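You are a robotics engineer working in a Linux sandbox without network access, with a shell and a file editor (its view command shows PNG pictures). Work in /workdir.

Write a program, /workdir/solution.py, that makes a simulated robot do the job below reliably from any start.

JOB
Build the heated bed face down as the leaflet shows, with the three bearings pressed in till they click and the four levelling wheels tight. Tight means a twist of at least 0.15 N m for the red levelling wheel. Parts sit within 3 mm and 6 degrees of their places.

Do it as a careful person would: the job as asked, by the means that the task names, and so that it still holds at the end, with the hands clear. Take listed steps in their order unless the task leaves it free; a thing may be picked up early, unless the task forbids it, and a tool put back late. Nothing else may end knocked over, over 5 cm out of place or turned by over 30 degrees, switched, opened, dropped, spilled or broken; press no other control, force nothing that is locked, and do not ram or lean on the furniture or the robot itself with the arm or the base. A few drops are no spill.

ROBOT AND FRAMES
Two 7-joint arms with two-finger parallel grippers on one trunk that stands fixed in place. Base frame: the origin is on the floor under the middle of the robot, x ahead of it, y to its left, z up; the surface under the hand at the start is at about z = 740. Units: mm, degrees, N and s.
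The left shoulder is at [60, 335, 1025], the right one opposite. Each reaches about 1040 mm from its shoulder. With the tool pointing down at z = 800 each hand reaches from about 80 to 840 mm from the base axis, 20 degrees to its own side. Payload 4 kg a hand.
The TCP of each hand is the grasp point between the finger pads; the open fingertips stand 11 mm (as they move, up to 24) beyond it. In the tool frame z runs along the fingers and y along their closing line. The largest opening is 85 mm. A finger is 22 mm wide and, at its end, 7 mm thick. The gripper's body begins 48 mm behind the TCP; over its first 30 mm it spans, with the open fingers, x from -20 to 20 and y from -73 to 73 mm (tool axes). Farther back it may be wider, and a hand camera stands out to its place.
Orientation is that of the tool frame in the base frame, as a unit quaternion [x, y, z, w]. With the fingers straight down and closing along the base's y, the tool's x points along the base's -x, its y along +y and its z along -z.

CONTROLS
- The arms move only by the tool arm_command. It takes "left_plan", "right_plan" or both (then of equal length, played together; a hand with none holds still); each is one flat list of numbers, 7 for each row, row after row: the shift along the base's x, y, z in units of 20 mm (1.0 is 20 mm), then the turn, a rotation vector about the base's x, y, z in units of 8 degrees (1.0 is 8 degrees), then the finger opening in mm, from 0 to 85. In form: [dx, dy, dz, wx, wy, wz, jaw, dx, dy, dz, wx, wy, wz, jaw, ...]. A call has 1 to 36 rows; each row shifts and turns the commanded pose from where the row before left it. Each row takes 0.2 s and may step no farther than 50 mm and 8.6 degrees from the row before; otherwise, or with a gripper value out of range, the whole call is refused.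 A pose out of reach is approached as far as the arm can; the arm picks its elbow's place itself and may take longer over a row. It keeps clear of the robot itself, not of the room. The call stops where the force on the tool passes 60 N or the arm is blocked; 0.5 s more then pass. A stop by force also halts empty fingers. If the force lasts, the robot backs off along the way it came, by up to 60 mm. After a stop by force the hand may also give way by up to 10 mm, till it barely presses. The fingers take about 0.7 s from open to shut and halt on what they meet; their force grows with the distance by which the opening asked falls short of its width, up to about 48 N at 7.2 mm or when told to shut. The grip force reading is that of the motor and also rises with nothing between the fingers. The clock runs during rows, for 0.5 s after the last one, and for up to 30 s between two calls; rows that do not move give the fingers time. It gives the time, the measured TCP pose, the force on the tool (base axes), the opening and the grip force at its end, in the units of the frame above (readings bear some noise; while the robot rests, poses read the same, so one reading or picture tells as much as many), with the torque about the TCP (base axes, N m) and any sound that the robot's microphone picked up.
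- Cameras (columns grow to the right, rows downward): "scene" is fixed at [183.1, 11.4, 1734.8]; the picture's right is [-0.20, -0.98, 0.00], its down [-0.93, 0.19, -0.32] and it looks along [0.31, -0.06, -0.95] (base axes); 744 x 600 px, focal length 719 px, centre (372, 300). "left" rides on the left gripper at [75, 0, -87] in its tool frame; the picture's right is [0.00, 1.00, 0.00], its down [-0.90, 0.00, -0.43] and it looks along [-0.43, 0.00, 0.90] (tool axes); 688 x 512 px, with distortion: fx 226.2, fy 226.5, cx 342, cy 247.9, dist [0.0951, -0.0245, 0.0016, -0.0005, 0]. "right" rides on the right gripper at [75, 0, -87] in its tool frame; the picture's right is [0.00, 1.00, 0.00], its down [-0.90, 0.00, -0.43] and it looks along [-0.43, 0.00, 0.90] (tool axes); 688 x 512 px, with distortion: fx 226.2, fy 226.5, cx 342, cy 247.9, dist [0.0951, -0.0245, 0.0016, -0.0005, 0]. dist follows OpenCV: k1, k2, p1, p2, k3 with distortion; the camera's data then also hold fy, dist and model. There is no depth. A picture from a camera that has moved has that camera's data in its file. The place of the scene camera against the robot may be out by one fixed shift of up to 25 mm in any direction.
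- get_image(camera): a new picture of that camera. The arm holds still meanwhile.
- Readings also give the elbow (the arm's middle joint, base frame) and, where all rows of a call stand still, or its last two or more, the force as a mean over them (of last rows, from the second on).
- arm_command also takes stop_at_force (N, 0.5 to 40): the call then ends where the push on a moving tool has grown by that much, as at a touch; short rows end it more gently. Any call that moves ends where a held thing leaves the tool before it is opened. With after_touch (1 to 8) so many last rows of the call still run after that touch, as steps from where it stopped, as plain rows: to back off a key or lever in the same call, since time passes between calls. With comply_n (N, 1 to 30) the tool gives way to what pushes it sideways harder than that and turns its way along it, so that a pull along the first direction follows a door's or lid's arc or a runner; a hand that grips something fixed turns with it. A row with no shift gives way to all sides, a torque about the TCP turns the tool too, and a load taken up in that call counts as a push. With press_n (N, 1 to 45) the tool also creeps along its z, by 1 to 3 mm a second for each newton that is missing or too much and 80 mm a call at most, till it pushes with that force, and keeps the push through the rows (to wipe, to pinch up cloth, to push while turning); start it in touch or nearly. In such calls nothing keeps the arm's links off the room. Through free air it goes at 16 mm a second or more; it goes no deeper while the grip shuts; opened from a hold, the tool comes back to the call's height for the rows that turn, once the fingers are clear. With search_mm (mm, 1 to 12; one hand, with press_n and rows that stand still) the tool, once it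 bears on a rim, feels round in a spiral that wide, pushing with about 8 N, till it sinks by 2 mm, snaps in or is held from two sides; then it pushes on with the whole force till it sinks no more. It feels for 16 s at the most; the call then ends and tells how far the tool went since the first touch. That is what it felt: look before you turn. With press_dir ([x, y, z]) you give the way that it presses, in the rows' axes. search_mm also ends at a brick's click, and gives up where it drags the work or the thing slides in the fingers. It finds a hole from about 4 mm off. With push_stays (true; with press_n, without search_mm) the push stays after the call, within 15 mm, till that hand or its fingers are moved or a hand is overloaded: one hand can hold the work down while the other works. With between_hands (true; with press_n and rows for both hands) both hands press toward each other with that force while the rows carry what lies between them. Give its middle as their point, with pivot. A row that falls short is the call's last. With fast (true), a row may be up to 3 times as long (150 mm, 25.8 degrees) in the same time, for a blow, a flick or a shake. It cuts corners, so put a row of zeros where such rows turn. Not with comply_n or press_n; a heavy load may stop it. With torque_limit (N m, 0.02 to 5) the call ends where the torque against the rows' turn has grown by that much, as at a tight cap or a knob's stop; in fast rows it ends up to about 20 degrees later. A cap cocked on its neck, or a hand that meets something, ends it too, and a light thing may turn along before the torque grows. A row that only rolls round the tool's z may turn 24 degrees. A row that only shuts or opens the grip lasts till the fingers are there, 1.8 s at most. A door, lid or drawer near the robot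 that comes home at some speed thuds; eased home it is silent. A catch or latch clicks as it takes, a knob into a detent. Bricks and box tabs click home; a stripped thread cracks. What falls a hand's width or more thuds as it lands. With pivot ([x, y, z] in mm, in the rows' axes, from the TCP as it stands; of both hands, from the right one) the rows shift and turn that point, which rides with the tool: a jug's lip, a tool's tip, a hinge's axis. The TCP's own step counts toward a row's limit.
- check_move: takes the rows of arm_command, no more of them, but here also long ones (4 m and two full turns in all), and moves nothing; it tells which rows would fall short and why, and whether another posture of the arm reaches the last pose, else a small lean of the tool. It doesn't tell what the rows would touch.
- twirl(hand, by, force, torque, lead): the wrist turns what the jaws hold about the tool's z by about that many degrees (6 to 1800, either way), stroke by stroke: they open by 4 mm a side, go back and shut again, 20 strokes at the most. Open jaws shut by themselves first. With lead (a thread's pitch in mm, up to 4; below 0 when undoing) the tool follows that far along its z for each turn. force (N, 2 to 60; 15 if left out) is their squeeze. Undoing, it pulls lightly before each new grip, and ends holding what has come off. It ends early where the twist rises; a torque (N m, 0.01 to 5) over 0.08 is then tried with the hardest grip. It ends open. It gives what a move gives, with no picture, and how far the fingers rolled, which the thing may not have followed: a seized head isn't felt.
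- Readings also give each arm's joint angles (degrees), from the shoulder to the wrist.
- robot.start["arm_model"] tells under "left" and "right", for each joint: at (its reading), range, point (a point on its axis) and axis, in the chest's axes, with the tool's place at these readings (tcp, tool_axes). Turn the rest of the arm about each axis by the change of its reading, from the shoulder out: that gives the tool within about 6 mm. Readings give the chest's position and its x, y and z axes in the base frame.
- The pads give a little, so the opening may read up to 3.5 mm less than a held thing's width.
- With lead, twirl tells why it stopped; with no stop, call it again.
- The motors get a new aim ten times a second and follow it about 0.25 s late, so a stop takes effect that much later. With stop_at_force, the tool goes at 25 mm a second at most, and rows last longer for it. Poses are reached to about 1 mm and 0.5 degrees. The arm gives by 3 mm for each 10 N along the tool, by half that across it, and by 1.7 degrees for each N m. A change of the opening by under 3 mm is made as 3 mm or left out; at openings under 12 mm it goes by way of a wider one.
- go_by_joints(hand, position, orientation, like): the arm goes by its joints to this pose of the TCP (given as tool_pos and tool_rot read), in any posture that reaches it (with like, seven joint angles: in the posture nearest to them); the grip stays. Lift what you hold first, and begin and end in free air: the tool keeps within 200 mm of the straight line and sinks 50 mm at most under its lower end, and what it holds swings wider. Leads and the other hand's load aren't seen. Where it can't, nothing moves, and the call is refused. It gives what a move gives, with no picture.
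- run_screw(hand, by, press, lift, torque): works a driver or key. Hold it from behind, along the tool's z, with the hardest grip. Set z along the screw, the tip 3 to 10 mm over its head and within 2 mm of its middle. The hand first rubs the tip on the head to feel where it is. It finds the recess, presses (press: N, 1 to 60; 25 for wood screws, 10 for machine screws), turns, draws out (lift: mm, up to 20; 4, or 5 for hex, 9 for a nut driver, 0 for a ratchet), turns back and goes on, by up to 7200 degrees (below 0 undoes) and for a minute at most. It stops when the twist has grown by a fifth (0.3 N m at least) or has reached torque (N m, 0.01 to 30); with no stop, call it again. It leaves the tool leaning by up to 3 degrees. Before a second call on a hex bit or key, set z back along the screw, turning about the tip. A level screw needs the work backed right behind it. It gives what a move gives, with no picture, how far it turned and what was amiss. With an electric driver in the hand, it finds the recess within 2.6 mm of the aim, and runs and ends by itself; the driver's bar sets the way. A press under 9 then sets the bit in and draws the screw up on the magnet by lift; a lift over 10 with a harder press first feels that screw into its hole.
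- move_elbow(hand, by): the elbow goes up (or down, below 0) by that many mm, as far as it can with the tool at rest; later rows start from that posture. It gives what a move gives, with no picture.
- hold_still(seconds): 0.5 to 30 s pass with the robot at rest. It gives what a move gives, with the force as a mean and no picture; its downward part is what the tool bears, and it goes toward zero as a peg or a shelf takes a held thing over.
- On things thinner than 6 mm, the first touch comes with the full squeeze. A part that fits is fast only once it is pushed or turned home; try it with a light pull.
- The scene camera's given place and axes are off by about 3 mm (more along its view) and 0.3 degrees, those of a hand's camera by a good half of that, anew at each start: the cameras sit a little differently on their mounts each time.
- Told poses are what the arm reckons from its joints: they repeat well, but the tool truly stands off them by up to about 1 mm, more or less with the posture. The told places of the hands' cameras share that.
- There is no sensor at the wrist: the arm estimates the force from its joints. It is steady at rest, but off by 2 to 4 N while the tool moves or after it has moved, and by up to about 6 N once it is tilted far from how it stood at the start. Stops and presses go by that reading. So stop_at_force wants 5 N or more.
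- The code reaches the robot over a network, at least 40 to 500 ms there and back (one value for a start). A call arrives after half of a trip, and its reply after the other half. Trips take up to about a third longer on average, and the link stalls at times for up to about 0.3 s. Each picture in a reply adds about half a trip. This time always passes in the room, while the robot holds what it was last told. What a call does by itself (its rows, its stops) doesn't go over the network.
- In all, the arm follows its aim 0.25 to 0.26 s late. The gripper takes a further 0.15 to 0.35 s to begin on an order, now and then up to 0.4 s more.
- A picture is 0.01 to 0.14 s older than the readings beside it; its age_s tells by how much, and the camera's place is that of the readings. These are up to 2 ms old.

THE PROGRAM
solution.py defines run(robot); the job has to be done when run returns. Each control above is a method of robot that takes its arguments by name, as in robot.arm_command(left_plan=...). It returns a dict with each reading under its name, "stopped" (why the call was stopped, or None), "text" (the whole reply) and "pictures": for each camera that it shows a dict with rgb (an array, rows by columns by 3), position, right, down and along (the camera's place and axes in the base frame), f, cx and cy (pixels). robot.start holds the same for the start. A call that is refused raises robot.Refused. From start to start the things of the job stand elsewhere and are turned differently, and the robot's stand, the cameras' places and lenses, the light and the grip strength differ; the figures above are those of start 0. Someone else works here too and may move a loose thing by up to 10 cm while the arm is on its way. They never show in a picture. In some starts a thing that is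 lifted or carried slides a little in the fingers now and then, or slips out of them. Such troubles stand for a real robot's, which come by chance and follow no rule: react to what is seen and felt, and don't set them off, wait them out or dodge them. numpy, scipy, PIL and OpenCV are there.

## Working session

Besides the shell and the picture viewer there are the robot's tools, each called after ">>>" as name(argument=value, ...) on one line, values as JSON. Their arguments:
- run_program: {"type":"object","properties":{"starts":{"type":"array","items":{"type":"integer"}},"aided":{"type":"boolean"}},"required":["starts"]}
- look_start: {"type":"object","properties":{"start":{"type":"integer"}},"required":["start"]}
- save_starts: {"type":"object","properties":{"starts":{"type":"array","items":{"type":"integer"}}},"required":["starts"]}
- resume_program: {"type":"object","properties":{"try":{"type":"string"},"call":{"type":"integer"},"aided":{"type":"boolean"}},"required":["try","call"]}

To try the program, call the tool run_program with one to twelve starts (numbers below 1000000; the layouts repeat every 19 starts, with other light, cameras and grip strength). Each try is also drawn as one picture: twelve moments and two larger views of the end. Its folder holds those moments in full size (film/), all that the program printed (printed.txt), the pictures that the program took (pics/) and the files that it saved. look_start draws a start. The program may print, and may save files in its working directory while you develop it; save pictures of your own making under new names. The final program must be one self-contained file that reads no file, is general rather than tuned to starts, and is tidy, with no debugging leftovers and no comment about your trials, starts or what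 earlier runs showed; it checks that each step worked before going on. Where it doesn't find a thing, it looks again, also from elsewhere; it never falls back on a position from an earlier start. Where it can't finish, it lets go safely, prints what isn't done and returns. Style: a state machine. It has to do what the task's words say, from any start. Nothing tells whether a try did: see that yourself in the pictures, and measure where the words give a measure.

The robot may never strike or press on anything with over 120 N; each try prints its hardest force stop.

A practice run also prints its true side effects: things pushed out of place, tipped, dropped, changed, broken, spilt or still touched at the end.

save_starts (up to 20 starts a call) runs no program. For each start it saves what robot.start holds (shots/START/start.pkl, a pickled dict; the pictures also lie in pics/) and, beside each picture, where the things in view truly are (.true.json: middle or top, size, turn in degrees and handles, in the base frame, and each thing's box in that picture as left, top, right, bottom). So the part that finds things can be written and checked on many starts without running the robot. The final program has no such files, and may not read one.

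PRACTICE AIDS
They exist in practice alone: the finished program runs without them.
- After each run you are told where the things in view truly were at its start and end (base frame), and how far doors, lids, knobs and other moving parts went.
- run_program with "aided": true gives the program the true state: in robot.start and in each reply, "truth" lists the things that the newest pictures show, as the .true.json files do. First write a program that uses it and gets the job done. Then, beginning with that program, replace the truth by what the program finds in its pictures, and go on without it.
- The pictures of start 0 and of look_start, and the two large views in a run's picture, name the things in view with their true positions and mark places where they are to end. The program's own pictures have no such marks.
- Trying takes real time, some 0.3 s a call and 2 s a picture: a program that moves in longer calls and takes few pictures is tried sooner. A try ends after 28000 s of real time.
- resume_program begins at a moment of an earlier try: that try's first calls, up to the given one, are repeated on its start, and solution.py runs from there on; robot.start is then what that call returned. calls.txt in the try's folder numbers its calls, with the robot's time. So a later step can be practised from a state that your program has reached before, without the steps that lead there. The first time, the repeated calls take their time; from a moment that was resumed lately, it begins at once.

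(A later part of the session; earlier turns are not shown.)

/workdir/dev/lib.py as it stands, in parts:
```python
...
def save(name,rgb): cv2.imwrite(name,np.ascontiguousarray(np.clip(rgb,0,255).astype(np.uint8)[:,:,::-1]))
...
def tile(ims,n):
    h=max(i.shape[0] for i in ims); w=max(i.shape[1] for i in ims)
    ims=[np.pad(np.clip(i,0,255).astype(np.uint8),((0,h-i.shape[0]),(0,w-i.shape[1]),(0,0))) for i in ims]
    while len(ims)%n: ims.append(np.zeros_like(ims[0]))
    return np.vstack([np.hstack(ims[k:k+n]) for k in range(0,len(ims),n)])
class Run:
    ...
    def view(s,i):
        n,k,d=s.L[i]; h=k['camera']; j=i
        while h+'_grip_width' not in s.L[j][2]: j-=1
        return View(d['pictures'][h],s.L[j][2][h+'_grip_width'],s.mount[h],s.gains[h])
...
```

```bash
cd /workdir/dev; cat p8_job.py lib.py; sed -n 1,70p ../runs/031_start138/dbg.txt | cut -c1-220
```

```text
# ---------------------------------------------------------------- the job

SURVEY = [[(500, 210, 985, 0), (670, 210, 985, 0)], [(440, 120, 950, 40), (600, 60, 930, 90), (690, 160, 920, 10)]]
MOST_SETBACKS = 12
MOST_STEPS = 150
CALIBRATION = [(25, 70, 45, 0), (95, 35, -45, 0), (165, 85, 0, 45), (235, 70, -45, 0), (305, 35, 45, 15)]


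class Builder:
    """The state machine. Each state does one piece of work, checks it, and gives the state that comes next."""

    def __init__(self, robot):
        self.robot = robot
        self.bench = Bench()
        self.hands = Hands(robot, self.bench)
        self.arms = self.hands.arms
        self.tight = set()
        self.step, self.setbacks = None, 0

    def run(self):
        state = self.start
        state = resumed(self, state)  # dbg(
        for _ in range(MOST_STEPS):
            if state not in (self.empty_hands, self.recover, self.look_again, self.retrieve):
                self.step = state
            checkpoint(self, state)  # dbg(
            try:
                state = state()
            except Moved as moved:
                dbg('MOVED', moved)
                state = self.empty_hands
            except (Setback, self.robot.Refused) as trouble:
                print("Setback:", trouble)
                dbg('SETBACK', trouble)
                self.setbacks += 1
                state = self.recover
            if state is None or self.setbacks > MOST_SETBACKS:
                break
        self.withdraw()

    def start(self):
        for arm in self.arms:
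            if not arm.contorted:
                self.hands.go(arm, self.hands.parking(arm))
            self.hands.park(arm)
        return self.survey

    def look_round(self):
        """Takes stock of the bench; gives the names of the things that are not seen standing there."""
        views = []
        for tour in SURVEY:
            for arm in self.arms:
                for x, y, z, yaw in tour:
                    self.hands.travel(arm, Stance([x, y * arm.side, z], yaw * arm.side), jaw=85)
                    views.append(arm.look())
            missing = self.bench.take_stock(views)
            dbg('STOCK', missing, [(t.shape.name, t.pose.p[:2].round().tolist()) for t in self.bench.loose()])
            if not missing:
                break
        return missing

    def survey(self):
        missing = self.look_round()
        if missing:
            raise Setback("not found: " + ", ".join(missing))
        return self.make_room

    def make_room(self):
        """Draws the plate to where the hands can work on it, after clearing its way."""
        goal = workplace(self.bench, self.arms)
        blocking = [thing for thing in in_the_way(self.bench, goal) if thing.shape.grip]
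        dbg('ROOM', self.bench.plate.pose.p, goal.p, [t.shape.name for t in blocking])
        if blocking:
            sweep = np.vstack([plate_zone(pose, 8)[0] for pose in (self.bench.plate.pose, goal)])
            self.hands.set_aside(blocking[0], [sweep] + plate_zone(goal, 10))
        elif apart(goal.p, self.bench.plate.pose.p) > 8:
            self.hands.drag_plate(goal)
        else:
            return self.lay_pads if self.bench.fitted else self.calibrate_cameras
        return self.make_room

    def calibrate_cameras(self):
        for arm in sorted(self.arms, key=lambda arm: arm.parked):
            centre, views, guesses = self.bench.plate.pose.p, [], []
            for roll, ahead, aside, higher in CALIBRATION:
                yaw = bearing_of(centre - arm.shoulder) + arm.side * roll
                p = at_height(centre + heading(yaw) * ahead + heading(yaw + 90) * aside, CRUISE + higher)
                p = p + unit(at_height(arm.shoulder - p, 0)) * max(0.0, 20 - arm.spare_reach(p))
                self.hands.travel(arm, inward(Stance(p, yaw), arm), jaw=85)
                views.append(arm.look())
                guesses.append(self.hands.see_plate(arm, views[-1]))
            mount, pose, support = calibrate(views, guesses)
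            dbg('MOUNT', arm.name, mount, pose.p, pose.yaw, support)
            if support < 0.96 - 0.03 * self.setbacks or np.abs(mount[:3]).max() > 9:
                raise Setback("the pictures of the plate do not agree")
            arm.mount, self.bench.plate.place = mount, pose
        return self.lay_pads

    def fit_one(self, seats, then):
        """Fits one more part to these seats, or first brings it within reach; goes on when all are filled."""
        seats = self.bench.open_seats(seats)
        if not seats:
            return then
        delivery = best_delivery(self.bench, self.arms, seats)
        if delivery:
            arm, thing, grasp, seat = delivery
            self.hands.pick(arm, thing, grasp)
            self.hands.fit_part(arm, seat)
        elif all(arm.spare_reach(self.bench.plate.pose(seats[0].place.p)) < 15 for arm in self.arms):
            return self.make_room
        else:
            thing = min(self.bench.loose(seats[0].shape), key=lambda thing: (thing.base is not None, apart(thing.pose.p, HUB)))
            self.hands.set_aside(thing, plate_zone(self.bench.plate.pose, 10))
        return self.step

    def lay_pads(self):
        return self.fit_one(PAD_SEATS, then=self.hang_bracket)

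    def hang_bracket(self):
        return self.fit_one([BRACKET_SEAT], then=self.stack_spacers)

    def stack_spacers(self):
        return self.fit_one(SPACER_SEATS, then=self.lower_carriage)

    def lower_carriage(self):
        return self.fit_one([CARRIAGE_SEAT], then=self.press_bearings)

    def press_bearings(self):
        return self.fit_one(BEARING_SEATS, then=self.start_wheels)

    def start_wheels(self):
        return self.fit_one(WHEEL_SEATS, then=self.clamp_bracket)

    def pin_plate(self, seats):
        """Has one hand hold the plate; gives the other hand and the one of these seats that it is to work on."""
        relief = Relief([body for thing in self.bench.loose() for body in thing.bodies()])
        plate = self.bench.plate.pose
        options = [(*best_holding(self.bench, relief, self.arms, plate, seat, self.hands.holding), seat) for seat in seats]
        cost, way, seat = min(options, key=lambda option: option[0])
        dbg('  holding cost', cost)
        if cost == np.inf:
            raise Setback("the hands cannot both reach the plate")
        if way != self.hands.holding:
            self.hands.hold_plate(*way)
        return self.hands.other(self.hands.holder), seat

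    def clamp_bracket(self):
        """The bracket swings freely until its wheel is tight, so that wheel comes first, and a look at the bracket."""
        arm, seat = self.pin_plate(WHEEL_SEATS[:1])
        if seat not in self.tight:
            self.hands.tighten_wheel(arm, seat)
            self.tight.add(seat)
        if abs(self.hands.bracket_skew(arm)) < 3.2:
            return self.tighten_wheels
        self.tight.remove(seat)
        self.hands.loosen_wheel(arm, seat)
        return self.square_bracket

    def square_bracket(self):
        tail = self.bench.fitted[BRACKET_SEAT].pose(BRACKET_TAIL)
        arm = max(self.arms, key=lambda arm: min(arm.spare_reach(tail), 30) - 20 * (arm is self.hands.holder))
        if arm is self.hands.holder:
            self.hands.let_plate_go()
        self.setbacks += 1
        for _ in range(3):
            if abs(self.hands.bracket_skew(arm)) < 2:
                break
            self.hands.swing_bracket(arm)
        return self.clamp_bracket

    def tighten_wheels(self):
        seats = [seat for seat in WHEEL_SEATS if seat not in self.tight]
        if not seats:
            return None
        arm, seat = self.pin_plate(seats)
        self.hands.tighten_wheel(arm, seat)
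        self.tight.add(seat)
        return self.tighten_wheels

    def empty_hands(self):
        for arm in self.arms:
            if arm.load:
                self.hands.put_down(arm, plate_zone(self.bench.plate.pose, 10))
        return self.retrieve

    def recover(self):
        self.hands.let_plate_go()
        self.empty_hands()
        return self.retrieve if self.bench.astray() else self.look_again

    def look_again(self):
        self.look_round()
        return self.retrieve

    def retrieve(self):
        """Finds a part that has fallen or was knocked, and stands it on free mat unless it lies well."""
        if not self.bench.astray():
            return self.step
        thing = self.bench.astray()[0]
        if not self.hands.locate(thing):
            self.setbacks += 1
            return self.look_again
        if self.hands.fell_home(thing):
            return self.retrieve
        handy = (thing.shape is BEARING and not thing.pose.lean.any()
                 and any(cost < 4 for arm in self.arms for cost, _ in ranked_grasps(self.bench, arm, thing)))
        if (handy or self.bench.lies_well(thing)) and not thing.blocked_yaws:
            thing.astray = False
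        else:
            self.hands.set_aside(thing, plate_zone(self.bench.plate.pose, 10))
        return self.retrieve

    def withdraw(self):
        """Lets go of everything, takes the hands away and says what is not done."""
        steps = [self.hands.let_plate_go, self.empty_hands] + [functools.partial(self.hands.park, arm) for arm in self.arms]
        for step in steps:
            try:
                step()
            except (Moved, Setback, self.robot.Refused) as trouble:
                print("While withdrawing:", trouble)
        undone = [f"a {seat.shape.name} is not fitted" for seat in self.bench.open_seats(SEATS)]
        undone += ["a wheel is not tight" for seat in WHEEL_SEATS if seat not in self.tight]
        print("Not done: " + "; ".join(undone) if undone else "The heated bed is built.")


def run(robot):
    robot = Log(robot)  # dbg(
    Builder(robot).run()
import glob,pickle,json,sys,os
def dbg(*a): pass
for f in sorted(glob.glob('/workdir/dev/p[0-9]_*.py')): exec(compile(open(f).read(),f,'exec'),globals())
np.set_printoptions(precision=2,suppress=True,linewidth=200)
def readlog(path):
    out=[]
    with open(path,'rb') as f:
        while True:
            try: out.append(pickle.load(f))
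            except EOFError: return out
def save(name,rgb): cv2.imwrite(name,np.ascontiguousarray(np.clip(rgb,0,255).astype(np.uint8)[:,:,::-1]))
def truth(i):
    T={}
    for c in ['scene','left','right']:
        for t in json.load(open(f'/workdir/shots/{i}/pics/000_{c}.true.json'))['things']:
            T[(t['name'],tuple(t['centre']))]=t
    return [T[k] for k in sorted(T)]
def tile(ims,n):
    h=max(i.shape[0] for i in ims); w=max(i.shape[1] for i in ims)
    ims=[np.pad(np.clip(i,0,255).astype(np.uint8),((0,h-i.shape[0]),(0,w-i.shape[1]),(0,0))) for i in ims]
    while len(ims)%n: ims.append(np.zeros_like(ims[0]))
    return np.vstack([np.hstack(ims[k:k+n]) for k in range(0,len(ims),n)])
class Run:
        s.L=readlog(path+'/log.pkl'); s.gains={h:white_balance(s.L[0][2]['pictures'][h]['rgb']) if h in s.L[0][2].get('pictures',{}) else np.ones(3) for h in ('left','right')}
        s.mount={'left':np.zeros(6),'right':np.zeros(6)}
        if os.path.exists(path+'/state.pkl'):
            st=pickle.load(open(path+'/state.pkl','rb')); s.mount=st['mount']; s.gains=st['gains']
        s.pics=[i for i,(n,k,d) in enumerate(s.L) if n=='get_image']
    def view(s,i):
        n,k,d=s.L[i]; h=k['camera']; j=i
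        while h+'_grip_width' not in s.L[j][2]: j-=1
        return View(d['pictures'][h],s.L[j][2][h+'_grip_width'],s.mount[h],s.gains[h])
    def truth(s,i,name): return [t for t in s.L[i][2]['truth'] if name in t['name']]
def overlay(v,shape,pose,size=None,zoom=4,gain=1.3,hidden=None):
    E=[(shape.marks,None)] if len(shape.marks) else []
    if shape.colour: E.append((outline(v,shape,pose),shape.colour))
    allp=v.project(pose(np.vstack([e[:,:3] for e,_ in E]))); c=(allp.min(0)+allp.max(0))/2
    if size is None: size=int((allp.max(0)-allp.min(0)).max()+16)
    zoom=zoom if zoom<20 else zoom/size
    o=np.round(c-size/2); M=np.array([[zoom,0,-o[0]*zoom],[0,zoom,-o[1]*zoom]])
    im=cv2.warpAffine(np.clip(v.rgb*gain,0,255),M,(int(size*zoom),)*2,flags=cv2.INTER_CUBIC)
    for e,col in E:
        seen,found,px,n=find_edges(v,carried(pose,e),1.5,col,hidden); q=v.project(pose(e[:,:3]))
        for s_,f,p,qq in zip(seen,found,px,q):
            if s_: cv2.circle(im,tuple(np.round((qq-o)*zoom).astype(int).tolist()),1,(255,255,0) if f and np.linalg.norm(p-qq)<0.8 else (255,0,255),-1)
    return im
def rect(v,pose,z,x0,x1,y0,y1,s=10,grid=5,gain=1.3):
    xs=np.arange(x0,x1,1/s); ys=np.arange(y1,y0,-1/s); X,Y=np.meshgrid(xs,ys)
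    px=v.project(pose(np.stack([X,Y,X*0+z],-1))).astype(np.float32)
    im=np.clip(cv2.remap(v.rgb,px[...,0],px[...,1],cv2.INTER_CUBIC)*gain,0,255)
    for x in np.arange(np.ceil(x0/grid)*grid,x1,grid):
        for y in np.arange(np.ceil(y0/grid)*grid,y1,grid):
            cv2.circle(im,(int(round((x-x0)*s)),int(round((y1-y)*s))),2 if x==0 or y==0 else 1,(255,0,0) if x==0 or y==0 else (255,255,0),-1)
    return im
def wire(v,solids,pose,c,size,zoom,gain=1.5):
    o=np.round(v.project(pose(c))-size/2); M=np.array([[zoom,0,-o[0]*zoom],[0,zoom,-o[1]*zoom]],float)
    im=cv2.warpAffine(np.clip(v.rgb*gain,0,255),M,(int(size*zoom),)*2,flags=cv2.INTER_CUBIC)
    for s in solids:
        q=np.round((v.project(pose(s))-o)*zoom).astype(int)
        if len(s)==8:
            for i in range(8):
                for b in (1,2,4):
                    if not i&b: cv2.line(im,tuple(q[i].tolist()),tuple(q[i|b].tolist()),(255,255,0),1)
        else:
            for p in q: cv2.circle(im,tuple(p.tolist()),1,(255,255,0),-1)
    return im
== start call 0 t=0
== survey call 4 t=5.9
  #6 look left
  #8 look left
  #11 look right
  #13 look right
STOCK [] [('bearing tray', [538.0, 136.0]), ('bearing', [554.0, 89.0]), ('bearing', [538.0, 136.0]), ('bearing', [521.0, 184.0]), ('carriage', [693.0, 156.0]), ('cork pad', [838.0, -289.0]), ('cork pad', [745.0, -379.0])
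== make_room call 13 t=19.5
ROOM [708.13 -36.21 740.  ] [590. -60. 740.] ['long spacer', 'long spacer', 'long spacer']
PICK long spacer right [556.39 -35.68 740.  ] lean [ 0.  0. -0.] grasp 0 0 0 0
  #15 look right
  found long spacer [556.  -32.9 740. ] shift [-0.39  2.79 -0.  ] yaw 0.0
  spot cost 3.2475772423566385
PUT DOWN long spacer [469.76 -29.3  769.79] 0.3437726457319741 [-0.12  0.23  0.  ]
  #23 t=42.2 arm_command {'stop_at_force': 6} r [470.2, -29.3, 769.4] F [-0.3, -0.4, 3.1] T [0.01, 0.06, 0.13] w 13.5 | stopped in row 6 (right hand): the force on the tool changed by as much as was asked; the commanded 
  down [-0.3  0.  -0.3] [12.2, 54.7, -41.9, 91.7, 44.0, 51.6, 109.6]
== make_room call 25 t=44.5
ROOM [708.13 -36.21 740.  ] [590. -60. 740.] ['long spacer', 'long spacer']
PICK long spacer right [528.03 -94.27 740.  ] lean [-0.  0.  0.] grasp 0 0 0 0
  #27 look right
  stray long spacer [469.7 -30.  740. ] -> [470.94 -34.42 740.  ] 0.957983193277311
  found long spacer [527.38 -95.29 740.  ] shift [-0.65 -1.02 -0.  ] yaw -0.0
  spot cost 3.4149009112280746
PUT DOWN long spacer [430.12 -39.69 769.7 ] -0.11459103664452641 [ 0.    0.11 -0.  ]
  #35 t=59.9 arm_command {'stop_at_force': 6} r [431.2, -39.5, 769.5] F [-0.2, -0.5, 2.2] T [-0.08, 0.13, 0.14] w 13.2 | stopped in row 6 (right hand): the force on the tool changed by as much as was asked; the commanded
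  down [ 0.38  0.11 -0.1 ] [13.0, 51.1, -40.7, 99.8, 44.3, 46.5, 104.7]
  #36 t=61.0 arm_command {} r [431.2, -39.5, 769.5] F [0.1, -0.4, 1.8] T [-0.07, 0.13, 0.14] w 28.4 | heard: thud, thud, thud, thud
  #37 t=62.2 arm_command {} r [431.2, -39.8, 822.6] F [1.6, -1.3, -0.1] T [-0.03, 0.33, -0.08] w 28.4 | heard: thud, thud, thud, thud
== make_room call 37 t=62.2
ROOM [708.13 -36.21 740.  ] [590. -60. 740.] ['long spacer']
PICK long spacer right [581.64 -80.05 740.  ] lean [-0. -0.  0.] grasp 0 0 0 0
  #39 look right
  found long spacer [582.47 -79.8  740.  ] shift [ 0.83  0.25 -0.  ] yaw 0.0
  spot cost 3.766033165060387
PUT DOWN long spacer [459.43  29.68 769.6 ] -0.11459712317783044 [-0.11  0.23  0.  ]
  down [ 0.27  0.2  -0.1 ] [19.8, 56.8, -41.0, 85.0, 42.4, 54.5, 106.8]
== make_room call 49 t=81.5
ROOM [708.13 -36.21 740.  ] [590. -60. 740.] []
DRAG right [-62. -62.   0.] [645.46 -97.54 772.82] -149.99999999999997 to [590. -60. 740.]
  #51 look right
  plate [704.12 -36.24 737.72] moved [-4.01 -0.03 -2.28] yaw -0.53 0.08 sup 0.78 319 [0.03 0.07 0.11 0.07]
  plate [704.22 -28.19 737.68] moved [-3.91  8.02 -2.32] yaw -0.62 0.00 sup 1.00 395 [0.03 0.05 0.09 0.05]
  plate [704.22 -28.19 737.68] moved [-3.91  8.02 -2.32] yaw -0.62 0.00 sup 1.00 395 [0.03 0.05 0.09 0.05]
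  plate [704.22 -28.19 737.68] moved [-3.91  8.02 -2.32] yaw -0.62 0.00 sup 1.00 395 [0.03 0.05 0.09 0.05]
  plate [704.52 -31.6  740.26] moved [-3.61  4.61  0.26] yaw -4.25 -3.63 sup 0.27 106 [0.08 0.09 0.18 0.11]
  #58 look right
  plate [588.58 -59.4  742.06] moved [-0.11  0.41  2.06] yaw 0.45 1.07 sup 0.22 87 [0.11 0.12 0.24 0.12]
  plate [597.1  -65.92 737.85] moved [ 8.4  -6.1  -2.15] yaw -8.91 -8.29 sup 1.00 393 [0.03 0.05 0.09 0.05]
  plate [597.1  -65.92 737.85] moved [ 8.4  -6.1  -2.15] yaw -8.91 -8.29 sup 1.00 393 [0.03 0.05 0.09 0.05]
  plate [597.1  -65.92 737.85] moved [ 8.41 -6.1  -2.15] yaw -8.91 -8.29 sup 1.00 393 [0.03 0.05 0.09 0.05]
  plate [597.1  -65.92 737.85] moved [ 8.41 -6.1  -2.15] yaw -8.91 -8.29 sup 1.00 393 [0.03 0.05 0.09 0.05]
== make_room call 58 t=99.7
ROOM [597.1  -65.92 740.  ] [580. -70. 740.] []
DRAG right [-62. -62.   0.] [ 526.24 -117.57  772.82] -149.99999999999997 to [580. -70. 740.]
  #60 look right
  plate [596.82 -66.13 737.71] moved [-0.28 -0.22 -2.29] yaw -8.91 0.00 sup 1.00 393 [0.03 0.05 0.09 0.05]
  #67 look right
  plate [580.91 -68.84 737.69] moved [ 0.7   0.9  -2.31] yaw -10.93 -2.02 sup 1.00 394 [0.03 0.05 0.09 0.05]
== make_room call 67 t=110.5
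ROOM [580.91 -68.84 740.  ] [580.91 -68.84 740.  ] []
== calibrate_cameras call 67 t=110.5
  #69 look right
  plate [582.98 -68.3  746.32] moved [2.07 0.54 6.32] yaw -11.04 -0.11 sup 0.44 198 [0.07 0.08 0.12 0.08]
  plate [586.04 -74.58 738.  ] moved [ 5.13 -5.74 -2.  ] yaw -11.04 -0.11 sup 0.99 453 [0.03 0.05 0.09 0.05]
  plate [586.04 -74.58 738.  ] moved [ 5.13 -5.74 -2.  ] yaw -11.04 -0.11 sup 0.99 453 [0.03 0.05 0.09 0.05]
  plate [586.04 -74.58 738.  ] moved [ 5.13 -5.74 -2.  ] yaw -11.04 -0.11 sup 0.99 453 [0.03 0.05 0.09 0.05]
  plate [586.04 -74.58 738.01] moved [ 5.13 -5.74 -1.99] yaw -11.04 -0.11 sup 0.99 453 [0.03 0.05 0.09 0.05]
  #71 look right
  plate [581.72 -74.19 737.75] moved [-4.32  0.39 -2.25] yaw -10.95 0.08 sup 0.99 471 [0.05 0.04 0.1  0.05]
  #73 look right
```

```bash
cd /workdir/dev; ls ../runs/031_start138 ../runs/031_start138/film; cat > t28.py <<'E'
from lib import *
R=Run('/workdir/runs/031_start138')
print(R.pics[:12])
for i in range(20,50):
    n,k,d=R.L[i]
    print(i,n,{a:(b if not isinstance(b,list) or len(b)<15 else len(b)//7) for a,b in k.items()},np.round(d.get('right_tool_pos',[0]),1),d.get('right_grip_width'),d.get('time'), 'thud' in d.get('text',''))
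ims=[R.view(i).rgb for i in (15,27,39,51)]
save('/tmp/a.png',tile(ims,2))
E
python3 t28.py
```

```text
../runs/031_start138:
calls.txt
dbg.txt
film
film.png
log.pkl
pics
printed.txt
solution.py
state.pkl
states.pkl

../runs/031_start138/film:
00_0s.png
01_42s.png
02_77s.png
03_117s.png
04_174s.png
05_243s.png
06_392s.png
07_544s.png
08_723s.png
09_847s.png
10_990s.png
11_1118s.png
[6, 8, 11, 13, 15, 27, 39, 51, 58, 60, 67, 69]
20 arm_command {'right_plan': [-2.158429483829957, 0.08655864412918746, 3.751774324314283e-05, -0.004585920432138956, 0.009170356971644665, 0.013750849888877497, 8.0, -2.158429483829957, 0.08655864412918764, 3.751774324314283e-05, -0.004568341172917031, 0.009179216664282711, 0.013750790021732592, 8.0]} [470.5 -29.9 822.1] 13.5 37.9 False
21 arm_command {'right_plan': [-6.406583437978952e-06, 0.002978707304385253, -0.7061492543644533, -4.707799371109107e-06, 0.0014326816043483837, -1.444773050085555e-06, 8.0, -6.406583437978952e-06, 0.0029787073043854306, -0.7061492543644533, -4.707897375632828e-06, 0.001432681604026526, -1.444772859061282e-06, 8.0]} [470.  -29.3 793.2] 13.5 38.8 False
22 arm_command {'right_plan': 4, 'stop_at_force': 8} [470.4 -28.9 777.3] 13.5 40.2 False
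23 arm_command {'right_plan': 6, 'stop_at_force': 6} [470.2 -29.3 769.4] 13.5 42.2 False
24 arm_command {'right_plan': [0.0, 0.0, 0.0, 0.0, 0.0, 0.0, 28.0]} [470.2 -29.3 769.4] 27.5 43.4 False
25 arm_command {'right_plan': 3} [470.7 -28.6 822.1] 27.5 44.5 False
26 arm_command {'right_plan': 3} [579.1 -94.4 821.8] 30.8 46.6 False
27 get_image {'camera': 'right'} [0] None None False
28 arm_command {'right_plan': 3} [528.2 -95.2 807.5] 30.8 48.5 False
29 arm_command {'right_plan': 8, 'stop_at_force': 10} [528.  -94.9 769.4] 30.8 50.7 False
30 arm_command {'right_plan': [0.0, 0.0, 0.0, 0.0, 0.0, 0.0, 8.0]} [528.2 -94.9 769.6] 13.2 52.5 False
31 arm_command {'right_plan': 3} [528.2 -95.3 822.3] 13.2 53.9 False
32 arm_command {'right_plan': 3} [430.6 -39.1 821.9] 13.2 55.5 False
33 arm_command {'right_plan': [0.0011001901048615537, -0.0025434396140990856, -0.7074961127059339, 5.135819905582381e-07, 8.155343084091319e-08, 5.53880593179355e-09, 8.0, 0.0011001901048615537, -0.0025434396140990856, -0.7074961127059339, 5.135819906252069e-07, 8.155343041791391e-08, 5.538805933223811e-09, 8.0]} [431.5 -39.1 793.4] 13.2 56.5 False
34 arm_command {'right_plan': 4, 'stop_at_force': 8} [430.8 -39.3 777.6] 13.2 57.9 False
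35 arm_command {'right_plan': 6, 'stop_at_force': 6} [431.2 -39.5 769.5] 13.2 59.9 False
36 arm_command {'right_plan': [0.0, 0.0, 0.0, 0.0, 0.0, 0.0, 28.0]} [431.2 -39.5 769.5] 28.4 61.0 True
37 arm_command {'right_plan': 3} [431.2 -39.8 822.6] 28.4 62.2 True
38 arm_command {'right_plan': 7} [632.3 -80.5 821.8] 28.4 65.1 False
39 get_image {'camera': 'right'} [0] None None False
40 arm_command {'right_plan': 3} [582.6 -80.4 807.6] 28.4 67.0 False
41 arm_command {'right_plan': 8, 'stop_at_force': 10} [582.6 -80.  769.2] 28.4 69.1 False
42 arm_command {'right_plan': [0.0, 0.0, 0.0, 0.0, 0.0, 0.0, 8.0]} [582.6 -80.  769.5] 13.2 71.2 False
43 arm_command {'right_plan': 3} [583.  -80.1 821.6] 13.2 72.4 False
44 arm_command {'right_plan': 6} [460.   29.9 821.6] 13.2 74.5 False
45 arm_command {'right_plan': [0.000652224813745761, -0.00048732001431606164, -0.708435748719387, 4.441039551234252e-07, 1.231526042770089e-06, -7.21470729849809e-08, 8.0, 0.000652224813745761, -0.0004873200143162393, -0.708435748719387, 4.441039429513435e-07, 1.2315260471689733e-06, -7.214707294581724e-08, 8.0]} [459.6  30.2 792.9] 13.2 75.5 False
46 arm_command {'right_plan': 4, 'stop_at_force': 8} [459.9  29.8 776.9] 13.2 77.0 False
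47 arm_command {'right_plan': 6, 'stop_at_force': 6} [460.4  30.  769.4] 13.2 78.7 False
48 arm_command {'right_plan': [0.0, 0.0, 0.0, 0.0, 0.0, 0.0, 28.0]} [460.2  29.8 769.4] 27.5 80.3 False
49 arm_command {'right_plan': 3} [460.1  29.7 821.4] 27.5 81.5 False
```

View /tmp/a.png

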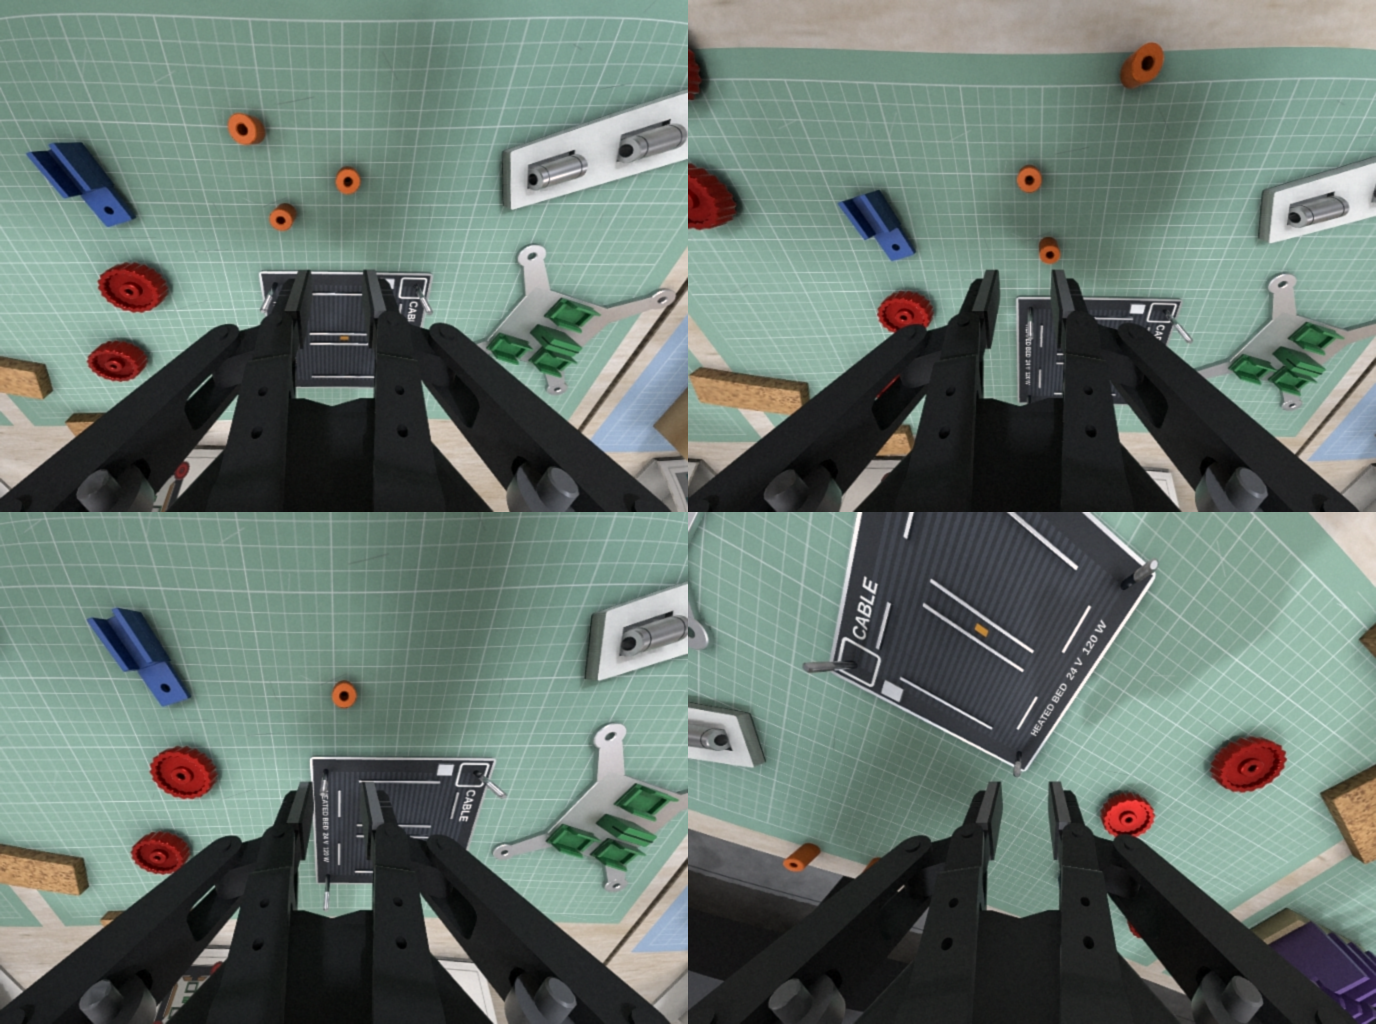

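```bash
cd /workdir/dev; cat p5_bench.py | sed -n 1,130p; cat > t28.py <<'E'
from lib import *
R=Run('/workdir/runs/031_start138')
import cv2
ims=[cv2.imread('/workdir/runs/031_start138/film/'+f)[:,:,::-1] for f in ('00_0s.png','01_42s.png','02_77s.png')]
ims.append(R.L[0][2]['pictures']['scene']['rgb'])
save('/tmp/a.png',tile(ims,2))
E
python3 t28.py
```

```text
# ---------------------------------------------------------------- what lies where

CELL = 2.0
CHART_CORNER = np.array([180.0, -660.0])
CHART_SHAPE = (660, 420)
HUB = np.array([540.0, 0.0, BENCH])
HUB_RADIUS = 170.0


class Setback(Exception):
    """A step did not work out; it may be tried again after another look."""


def cells_of(points):
    return (np.asarray(points)[..., :2] - CHART_CORNER) / CELL


def cell_index(points):
    cells = np.clip(np.round(cells_of(points)).astype(int), 0, np.array(CHART_SHAPE[::-1]) - 1)
    return cells[..., 1], cells[..., 0]


def footprints(solids):
    return filled([cells_of(solid) for solid in solids], CHART_SHAPE)


def distance_from(mask):
    return np.minimum(cv2.distanceTransform((~mask).view(np.uint8), cv2.DIST_L2, 3), 1000) * CELL


def outline_of(points):
    return cv2.convexHull(np.asarray(points)[:, :2].astype(np.float32))


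class Relief:
    """For each place and height over the bench: how far it is, sideways, from anything that stands as high."""

    def __init__(self, solids):
        heights = np.zeros(CHART_SHAPE)
        for solid in sorted(solids, key=lambda solid: solid[:, 2].max()):
            heights[footprints([solid])] = solid[:, 2].max() - BENCH
        self.gaps = np.stack([distance_from(heights > level) for level in np.arange(0, 64, 2.0)])

    def clearance(self, points):
        levels = np.clip((points[:, 2] - BENCH - 0.5) // 2, 0, len(self.gaps) - 1).astype(int)
        return float(self.gaps[(levels, *cell_index(points))].min())


class Thing:
    """One part. Its place is in the frame of its base (a hand, the plate, the tray), or else in the robot's."""

    def __init__(self, shape, place, base=None):
        self.shape, self.place, self.base = shape, place, base
        self.seen_in, self.astray, self.turned = None, False, 0.0
        self.searches, self.missed_at, self.blocked_yaws = 0, [], []

    @property
    def pose(self):
        return self.base.pose * self.place if self.base else self.place

    def bodies(self):
        return [self.pose(body) for body in self.shape.bodies]

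    def rest_on(self, base, pose):
        self.base, self.place = base, base.pose.inverse() * pose if base else pose

    def lose(self):
        """It is somewhere near its last place, but nobody knows where or which side up."""
        self.rest_on(None, self.pose.levelled(BENCH))
        self.shape, self.astray = self.shape.upright, True

    def odds(self, place):
        """How likely it is to lie there: near its last place, and not where it was sought in vain."""
        return np.exp(-apart(place, self.pose.p) / 400) * 0.6 ** sum(apart(place, missed) < 12 for missed in self.missed_at)


def plate_zone(pose, margin):
    """The room that the plate and its bracket take up."""
    edge = 75 + margin
    return [pose(box(-edge, edge, -edge, edge, 0, 0)), pose(box(-82 - margin, -42 + margin, 70, 100 + margin, 0, 0))]


class Bench:
    """What is known about the things on the bench."""

    def __init__(self):
        self.plate, self.things, self.fitted = None, [], {}
        self.mat, self.bare = np.zeros((2, *CHART_SHAPE), bool)
        self.off_mat, self.foreign = np.zeros((2, *CHART_SHAPE), np.float32)

    def loose(self, shape=None):
        return [thing for thing in self.things
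                if shape in (None, thing.shape.upright) and thing not in self.fitted.values() and not isinstance(thing.base, Arm)]

    def astray(self):
        return [thing for thing in self.things if thing.astray]

    def lies_well(self, thing):
        """Whether it stands upright on the bench itself, clear of the other things."""
        others = footprints([body for other in self.things + [self.plate] if other is not thing for body in other.bodies()])
        level = not thing.shape.tipped and not thing.pose.lean.any() and thing.pose.p[2] == BENCH
        return level and not (grown(others, 2) & footprints(thing.bodies())).any()

    def open_seats(self, seats):
        return [seat for seat in seats if seat not in self.fitted]

    def relief(self, without=None):
        things = [thing for thing in self.things + [self.plate] if thing is not without and not isinstance(thing.base, Arm)]
        return Relief([body for thing in things for body in thing.bodies()])

    def masked(self, view, things):
        """The pixels that these things, and whatever the hands hold, fill in the picture."""
        things = list(things) + [thing for thing in self.things if isinstance(thing.base, Arm)]
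        return view.cover([body for thing in things for body in thing.bodies()], 2)

    def built(self):
        return [self.plate, *self.fitted.values()]

    def chart_mat(self, views):
        """Marks where the pictures show the cutting mat or the bare bench; anywhere else something foreign may stand."""
        grid = np.stack(np.meshgrid(np.arange(CHART_SHAPE[1]), np.arange(CHART_SHAPE[0])), -1) * CELL + CHART_CORNER
        grid = np.dstack([grid, np.full(CHART_SHAPE, BENCH)])
        wood = np.zeros(CHART_SHAPE)
        for view in views:
            pixels = view.project(grid)
            shown = view.open_to(pixels) & (np.linalg.norm(grid - view.camera.p, axis=2) < 480)
            self.mat |= shown & (view.sample(view.layer("mat"), pixels) > 0.5)
            wood += shown * (view.sample(view.layer("wood"), pixels) - 0.55)
```

View /tmp/a.png

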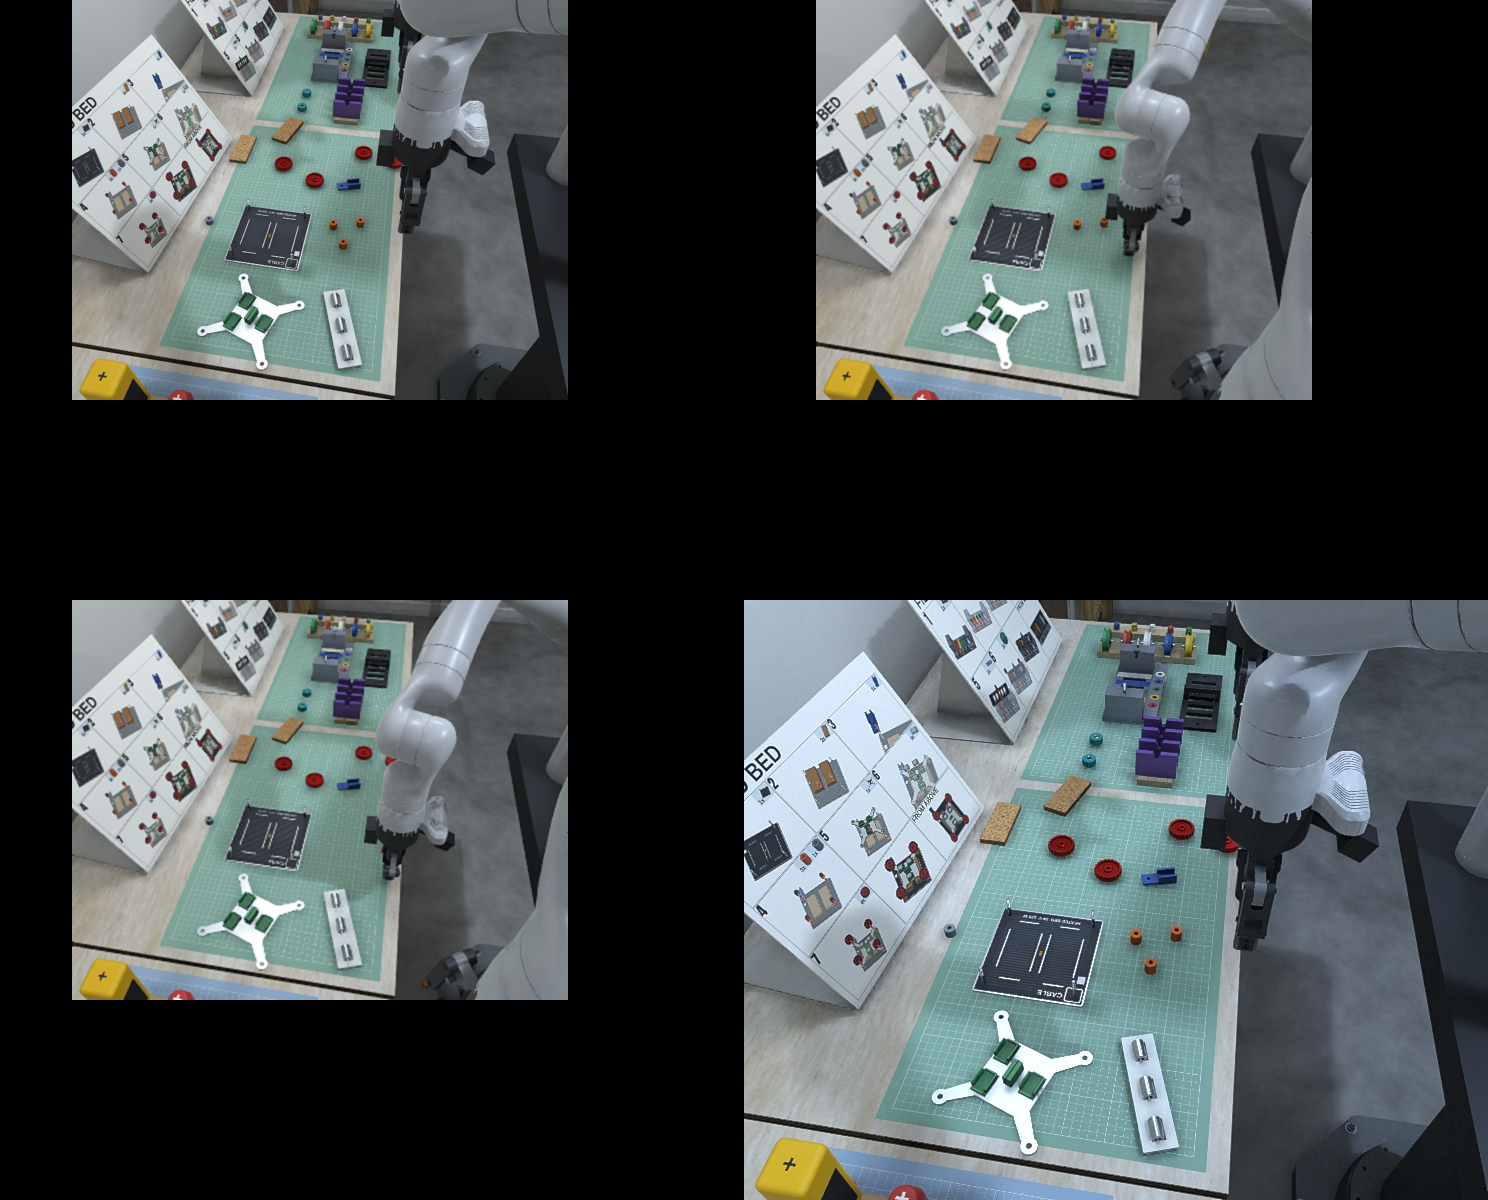

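```bash
cd /workdir/dev; sed -n 128,248p p5_bench.py; grep -n '"mat"\|"wood"' -A3 p3_see.py | head -40; cat x_log.py | head -70
```

```text
            shown = view.open_to(pixels) & (np.linalg.norm(grid - view.camera.p, axis=2) < 480)
            self.mat |= shown & (view.sample(view.layer("mat"), pixels) > 0.5)
            wood += shown * (view.sample(view.layer("wood"), pixels) - 0.55)
        self.bare |= wood > 0
        under = grown(footprints([body for thing in self.things + [self.plate] for body in thing.bodies()]), 6)
        self.mat = grown(shrunk(self.mat | under, 3), 3)
        self.off_mat = distance_from(grown(shrunk(self.mat, 35), 35))
        unknown = ~self.mat & ~self.bare & (grid[..., 0] > HUB[0] - HUB_RADIUS)
        self.foreign = ramp(distance_from(shrunk(unknown, 3)), 18, 9)

    def take_stock(self, views):
        """Finds the plate and all loose parts in the pictures; gives the names of what is missing."""
        if self.fitted:
            missing = [] if any(self.see_plate(view) for view in views) else [PLATE.name]
        else:
            poses = vote(views, PLATE, HUB + [80, 0, 0], 320, [view.hidden for view in views])
            if not poses:
                return [PLATE.name]
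            missing, self.plate = [], Thing(PLATE, poses[0])
        masks = [self.masked(view, self.built()) for view in views]
        for shape in LOOSE_SHAPES:
            things = self.loose(shape)
            wanted = shape.count - sum(thing.shape is shape and thing not in things for thing in self.things)
            poses = vote(views, shape, HUB + [80, 0, 0], 480, masks)[:wanted] if wanted else []
            missing += [shape.name] * (wanted - len(poses))
            while things and poses:
                thing, pose = min(itertools.product(things, poses), key=lambda pair: apart(pair[0].pose.p, pair[1].p))
                things.remove(thing)
                poses.remove(pose)
                # From afar, a wheel that has fallen looks the same either side up.
                thing.shape, thing.astray = shape, thing.astray and shape is WHEEL and thing.searches < 3
                thing.rest_on(None, like(pose, thing.pose, shape))
            for thing in things if shape.grip else []:
                thing.lose()
            for pose in poses:
                self.things.append(Thing(shape, pose))
                if shape is TRAY:
                    self.things += [Thing(BEARING, pocket, self.things[-1]) for pocket in TRAY_POCKETS]
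        self.chart_mat(views)
        return missing

    def observe(self, view):
        """Brings the loose things near the camera up to date; one may have been moved since it was last seen."""
        hidden = self.masked(view, self.built())
        strays = []
        for thing in self.loose():
            known = thing.base is None and thing.shape is not BEARING and not thing.astray
            if known and apart(thing.pose.p, view.camera.p) < 240:
                sighting = judged(view, thing.shape, thing.pose, hidden)
                if sighting.merit > 0.45:
                    thing.place, thing.seen_in = sighting.pose, view
                else:
                    strays.append(thing)
        for thing in strays:
            others = [other for other in self.loose(thing.shape) if other is not thing]
            for sighting in search(view, thing.shape, hidden, thing.pose.p, 130):
                if sighting.merit > 0.45 and all(apart(sighting.pose.p, other.pose.p) > 14 for other in others):
                    dbg('  stray', thing.shape.name, thing.pose.p, '->', sighting.pose.p, sighting.merit)
                    thing.place, thing.seen_in = like(sighting.pose, thing.pose, thing.shape), view
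                    break

    def silhouettes(self, views, shape):
        """The part's colour in the pictures, without its known fellows and the screws."""
        carriage = next(other for other in self.things if other.shape is CARRIAGE)
        whites = [body for other in [carriage] + self.loose(TRAY) for body in other.bodies()]
        fellows = [other for other in self.things if other.shape is shape and not other.astray]
        sheet, *screws = self.plate.bodies()
        for view in views if shape.colour in ("pale", "grey") else []:
            cells = cell_index(view.ground(np.stack(np.meshgrid(*map(np.arange, view.size)), -1), BENCH))
            wood = (self.off_mat[cells] > 0) & (shape.colour == "pale")
            white = view.cover(whites, 2) & ~view.cover([carriage.pose(solid) for solid in CARRIAGE.solids[1:]])
            view.single_out(shape.colour, view.cover([sheet], 2), white | wood)
        return Silhouettes(shape, views, [self.masked(view, fellows) | view.cover(screws, 1) for view in views], self.floor)

    def floor(self, points):
        """The height of the plate, or of the bench beside it."""
        return BENCH + PLATE_TOP * (np.abs(self.plate.pose.inverse()(points)[..., :2]).max(-1) < PLATE.high[0])

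    def homes(self, shape):
        """The poses into which a falling part is guided: its open seats, and the tray's pockets."""
        pockets = [tray.pose * pocket for tray in self.loose(TRAY) for pocket in TRAY_POCKETS if shape is BEARING]
        seats = [seat for seat in self.open_seats(SEATS) if seat.shape is shape and shape is not PAD]
        return pockets + [self.plate.pose * seat.place for seat in seats]

    def fit_plate(self, view, guess, hidden):
        """Fits the plate's print and edges, leaving out what the parts on it would hide."""
        for reaches in ((6, 4, 2.5), (2.5, 1.5)):
            on_it = [guess(thing.place(body)) for thing in self.things if thing.base is self.plate for body in thing.shape.bodies]
            sighting = fit(view, PLATE, guess, (6, 6, 1.0, 0.05, 0.05, 5), reaches, hidden | view.cover(on_it, 2))
            guess = sighting.pose
        dbg('  plate', sighting.pose.p, 'moved', sighting.pose.p - self.plate.pose.p, 'yaw %.2f %.2f' % (sighting.pose.yaw, sighting.pose.yaw - self.plate.pose.yaw), 'sup %.2f' % sighting.support, sighting.count, sighting.spread[[0, 1, 2, 5]])
        return sighting

    def see_plate(self, view, hidden=None):
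        """Follows the plate from where it last lay; gives its pose as this picture shows it, or None."""
        before = self.plate.pose
        hidden = self.masked(view, []) | (view.hidden if hidden is None else hidden)
        sighting = self.fit_plate(view, before, hidden)
        if sighting.support < 0.88:
            guesses = guess_by_marks(view, PLATE, before.p, 130, before.yaw + np.arange(-60, 61, 3.0), hidden, BENCH)
            rivals = [self.fit_plate(view, guess, hidden) for guess in guesses]
            sighting = max((rival for rival in rivals if rival.support >= 0.88 and rival.count >= 90),
                           key=lambda rival: rival.support ** 3 * rival.count, default=sighting)
        if sighting.support < 0.7 or sighting.count < 40 or sighting.spread[:2].max() > 0.6:
            return None
        self.plate.place = sighting.pose.levelled(BENCH)
        return sighting.pose

    def see_seat(self, view, plate, seat):
        """Where a part has to go. The holders are the carriage's, which has a little play on the screws."""
        if seat.shape is not BEARING:
            return plate * seat.place
        hidden = self.masked(view, [thing for thing in self.things if thing.shape is BEARING])
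        sighting = fit(view, CARRIAGE, plate * CARRIAGE_SEAT.place, (0.6, 0.6, 0.2, 0.01, 0.01, 0.4), (2.5, 1.5), hidden)
        dbg('  carriage', (plate.inverse() * sighting.pose).p, wrap(sighting.pose.yaw - plate.yaw), sighting.support, sighting.count)
        return sighting.pose * CARRIAGE_SEAT.place.inverse() * seat.place


def like(pose, earlier, shape):
    """Of the poses that look the same, the one turned least from an earlier one."""
    return min((pose * Pose([0, 0, 0], spin(angle)) for angle in shape.turns()), key=lambda p: abs(wrap(p.yaw - earlier.yaw)))
9:           "mat": (-157, 38, 0.08, 0.45), "wood": (-55, 45, 0.035, 0.26)}
10-
11-
12-def chroma_of(rgb):
--
125:                self.layers[name] = (1 - self.layer("mat")) * ramp(self.layer("chroma")[1], 0.24, 0.14)
126-            else:
127-                hue, saturation = self.layer("chroma")
128-                wanted, tolerance, least, most = COLOURS[name]


import pickle as _pickle, copy as _copy, time as _time, traceback as _tb
_DBG = None
RESUME = None
def dbg(*a):
    global _DBG
    if _DBG is None: _DBG = open('dbg.txt', 'w')
    with np.printoptions(precision=2, suppress=True, linewidth=200):
        print(*a, file=_DBG, flush=True)
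class Log:
    def __init__(s, robot):
        s.r = robot; s.start = robot.start; s.Refused = robot.Refused; s.f = open('log.pkl', 'wb'); s.n = 0; s.t = 0; s.truth=robot.start.get('truth'); s.dump('start', {}, robot.start)
    def dump(s, n, kw, d):
        _pickle.dump((n, kw, {k: v for k, v in d.items() if k != 'pictures' or n in ('start', 'get_image')}), s.f); s.f.flush()
    def __getattr__(s, n):
        def f(**kw):
            d = getattr(s.r, n)(**kw); s.n += 1; s.dump(n, kw, d); s.t = d.get('time', s.t)
            if 'truth' in d: s.truth = d['truth']
            if n == 'get_image': dbg(f'  #{s.n} look', kw['camera'])
            elif n != 'check_move':
                std = ('time', 'chest', 'left_', 'right_', 'left joints', 'right joints')
                extra = [l for l in d['text'].split('\n') if not l.startswith(std)]
                opts = {k: v for k, v in kw.items() if 'plan' not in k and k != 'press_dir'}
                if extra or set(opts)-{'stop_at_force'}:
                    h = kw.get('hand') or ('left' if 'left_plan' in kw else 'right')
                    dbg(f'  #{s.n} t={s.t}', n, opts, h[0], d[h + '_tool_pos'], 'F', d[h + '_force'], 'T', d[h + '_ft_torque'], 'w', d[h + '_grip_width'], '|', ' / '.join(extra)[:260])
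            return d
        return f
_SHAPES = None
def _state_of(b):
    shapes = [PLATE, PAD, BRACKET, LONG_SPACER, SHORT_SPACER, CARRIAGE, WHEEL, BEARING, TRAY]
    T = [b.bench.plate] + b.bench.things if b.bench.plate else []
    ref = lambda x: None if x is None else (x.name if isinstance(x, Arm) else T.index(x))
    return dict(things=[(shapes.index(t.shape.upright), t.place.p, t.place.R, ref(t.base)) for t in T], fitted={SEATS.index(k): ref(v) for k, v in b.bench.fitted.items()},
                mat=np.packbits(b.bench.mat), bare=np.packbits(b.bench.bare), tight=[SEATS.index(k) for k in b.tight],
                arms=[dict(mount=a.mount, gains=a.gains, bias=a.bias, looks=a.looks, jaw=a.jaw, parked=a.parked, aim=(a.aim.p, a.aim.yaw, a.aim.lean)) for a in b.arms])
_STATES = {}
def checkpoint(b, state):
    dbg(f'== {state.__name__} call {b.robot.n} t={b.robot.t}')
    _STATES[b.robot.n] = (state.__name__, _state_of(b)); _pickle.dump(_STATES, open('states.pkl', 'wb'))
    _pickle.dump(dict(mount={a.name: a.mount for a in b.arms}, gains={a.name: a.gains if a.gains is not None else np.ones(3) for a in b.arms}), open('state.pkl', 'wb'))
def resumed(b, state):
    if not RESUME: return state
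    name, S = _pickle.load(open(f'/workdir/runs/{RESUME[0]}/states.pkl', 'rb'))[RESUME[1]]
    shapes = [PLATE, PAD, BRACKET, LONG_SPACER, SHORT_SPACER, CARRIAGE, WHEEL, BEARING, TRAY]
    T = [Thing(shapes[k], Pose(p, R)) for k, p, R, _ in S['things']]
    for t, (_, _, _, base) in zip(T, S['things']):
        t.base = None if base is None else (b.arms[base == 'right'] if isinstance(base, str) else T[base])
        if isinstance(t.base, Arm): t.base.load = t
    b.bench.plate, b.bench.things = T[0], T[1:]; b.bench.fitted = {SEATS[k]: T[v] for k, v in S['fitted'].items()}
    b.bench.mat = np.unpackbits(S['mat'])[:CHART_SHAPE[0] * CHART_SHAPE[1]].reshape(CHART_SHAPE) > 0; b.bench.bare = np.unpackbits(S['bare'])[:CHART_SHAPE[0] * CHART_SHAPE[1]].reshape(CHART_SHAPE) > 0 if 'bare' in S else ~b.bench.bare; b.bench.chart_mat([]); b.tight = {SEATS[k] for k in S['tight']}
    for a, d in zip(b.arms, S['arms']):
        d = dict(d); aim = d.pop('aim'); a.__dict__.update(d); a.read(b.robot.start); a.aim = Stance(*aim)
    b.step = getattr(b, RESUME[2]) if len(RESUME) > 2 else None
    return getattr(b, name)
def experiment(b):
    return None
```

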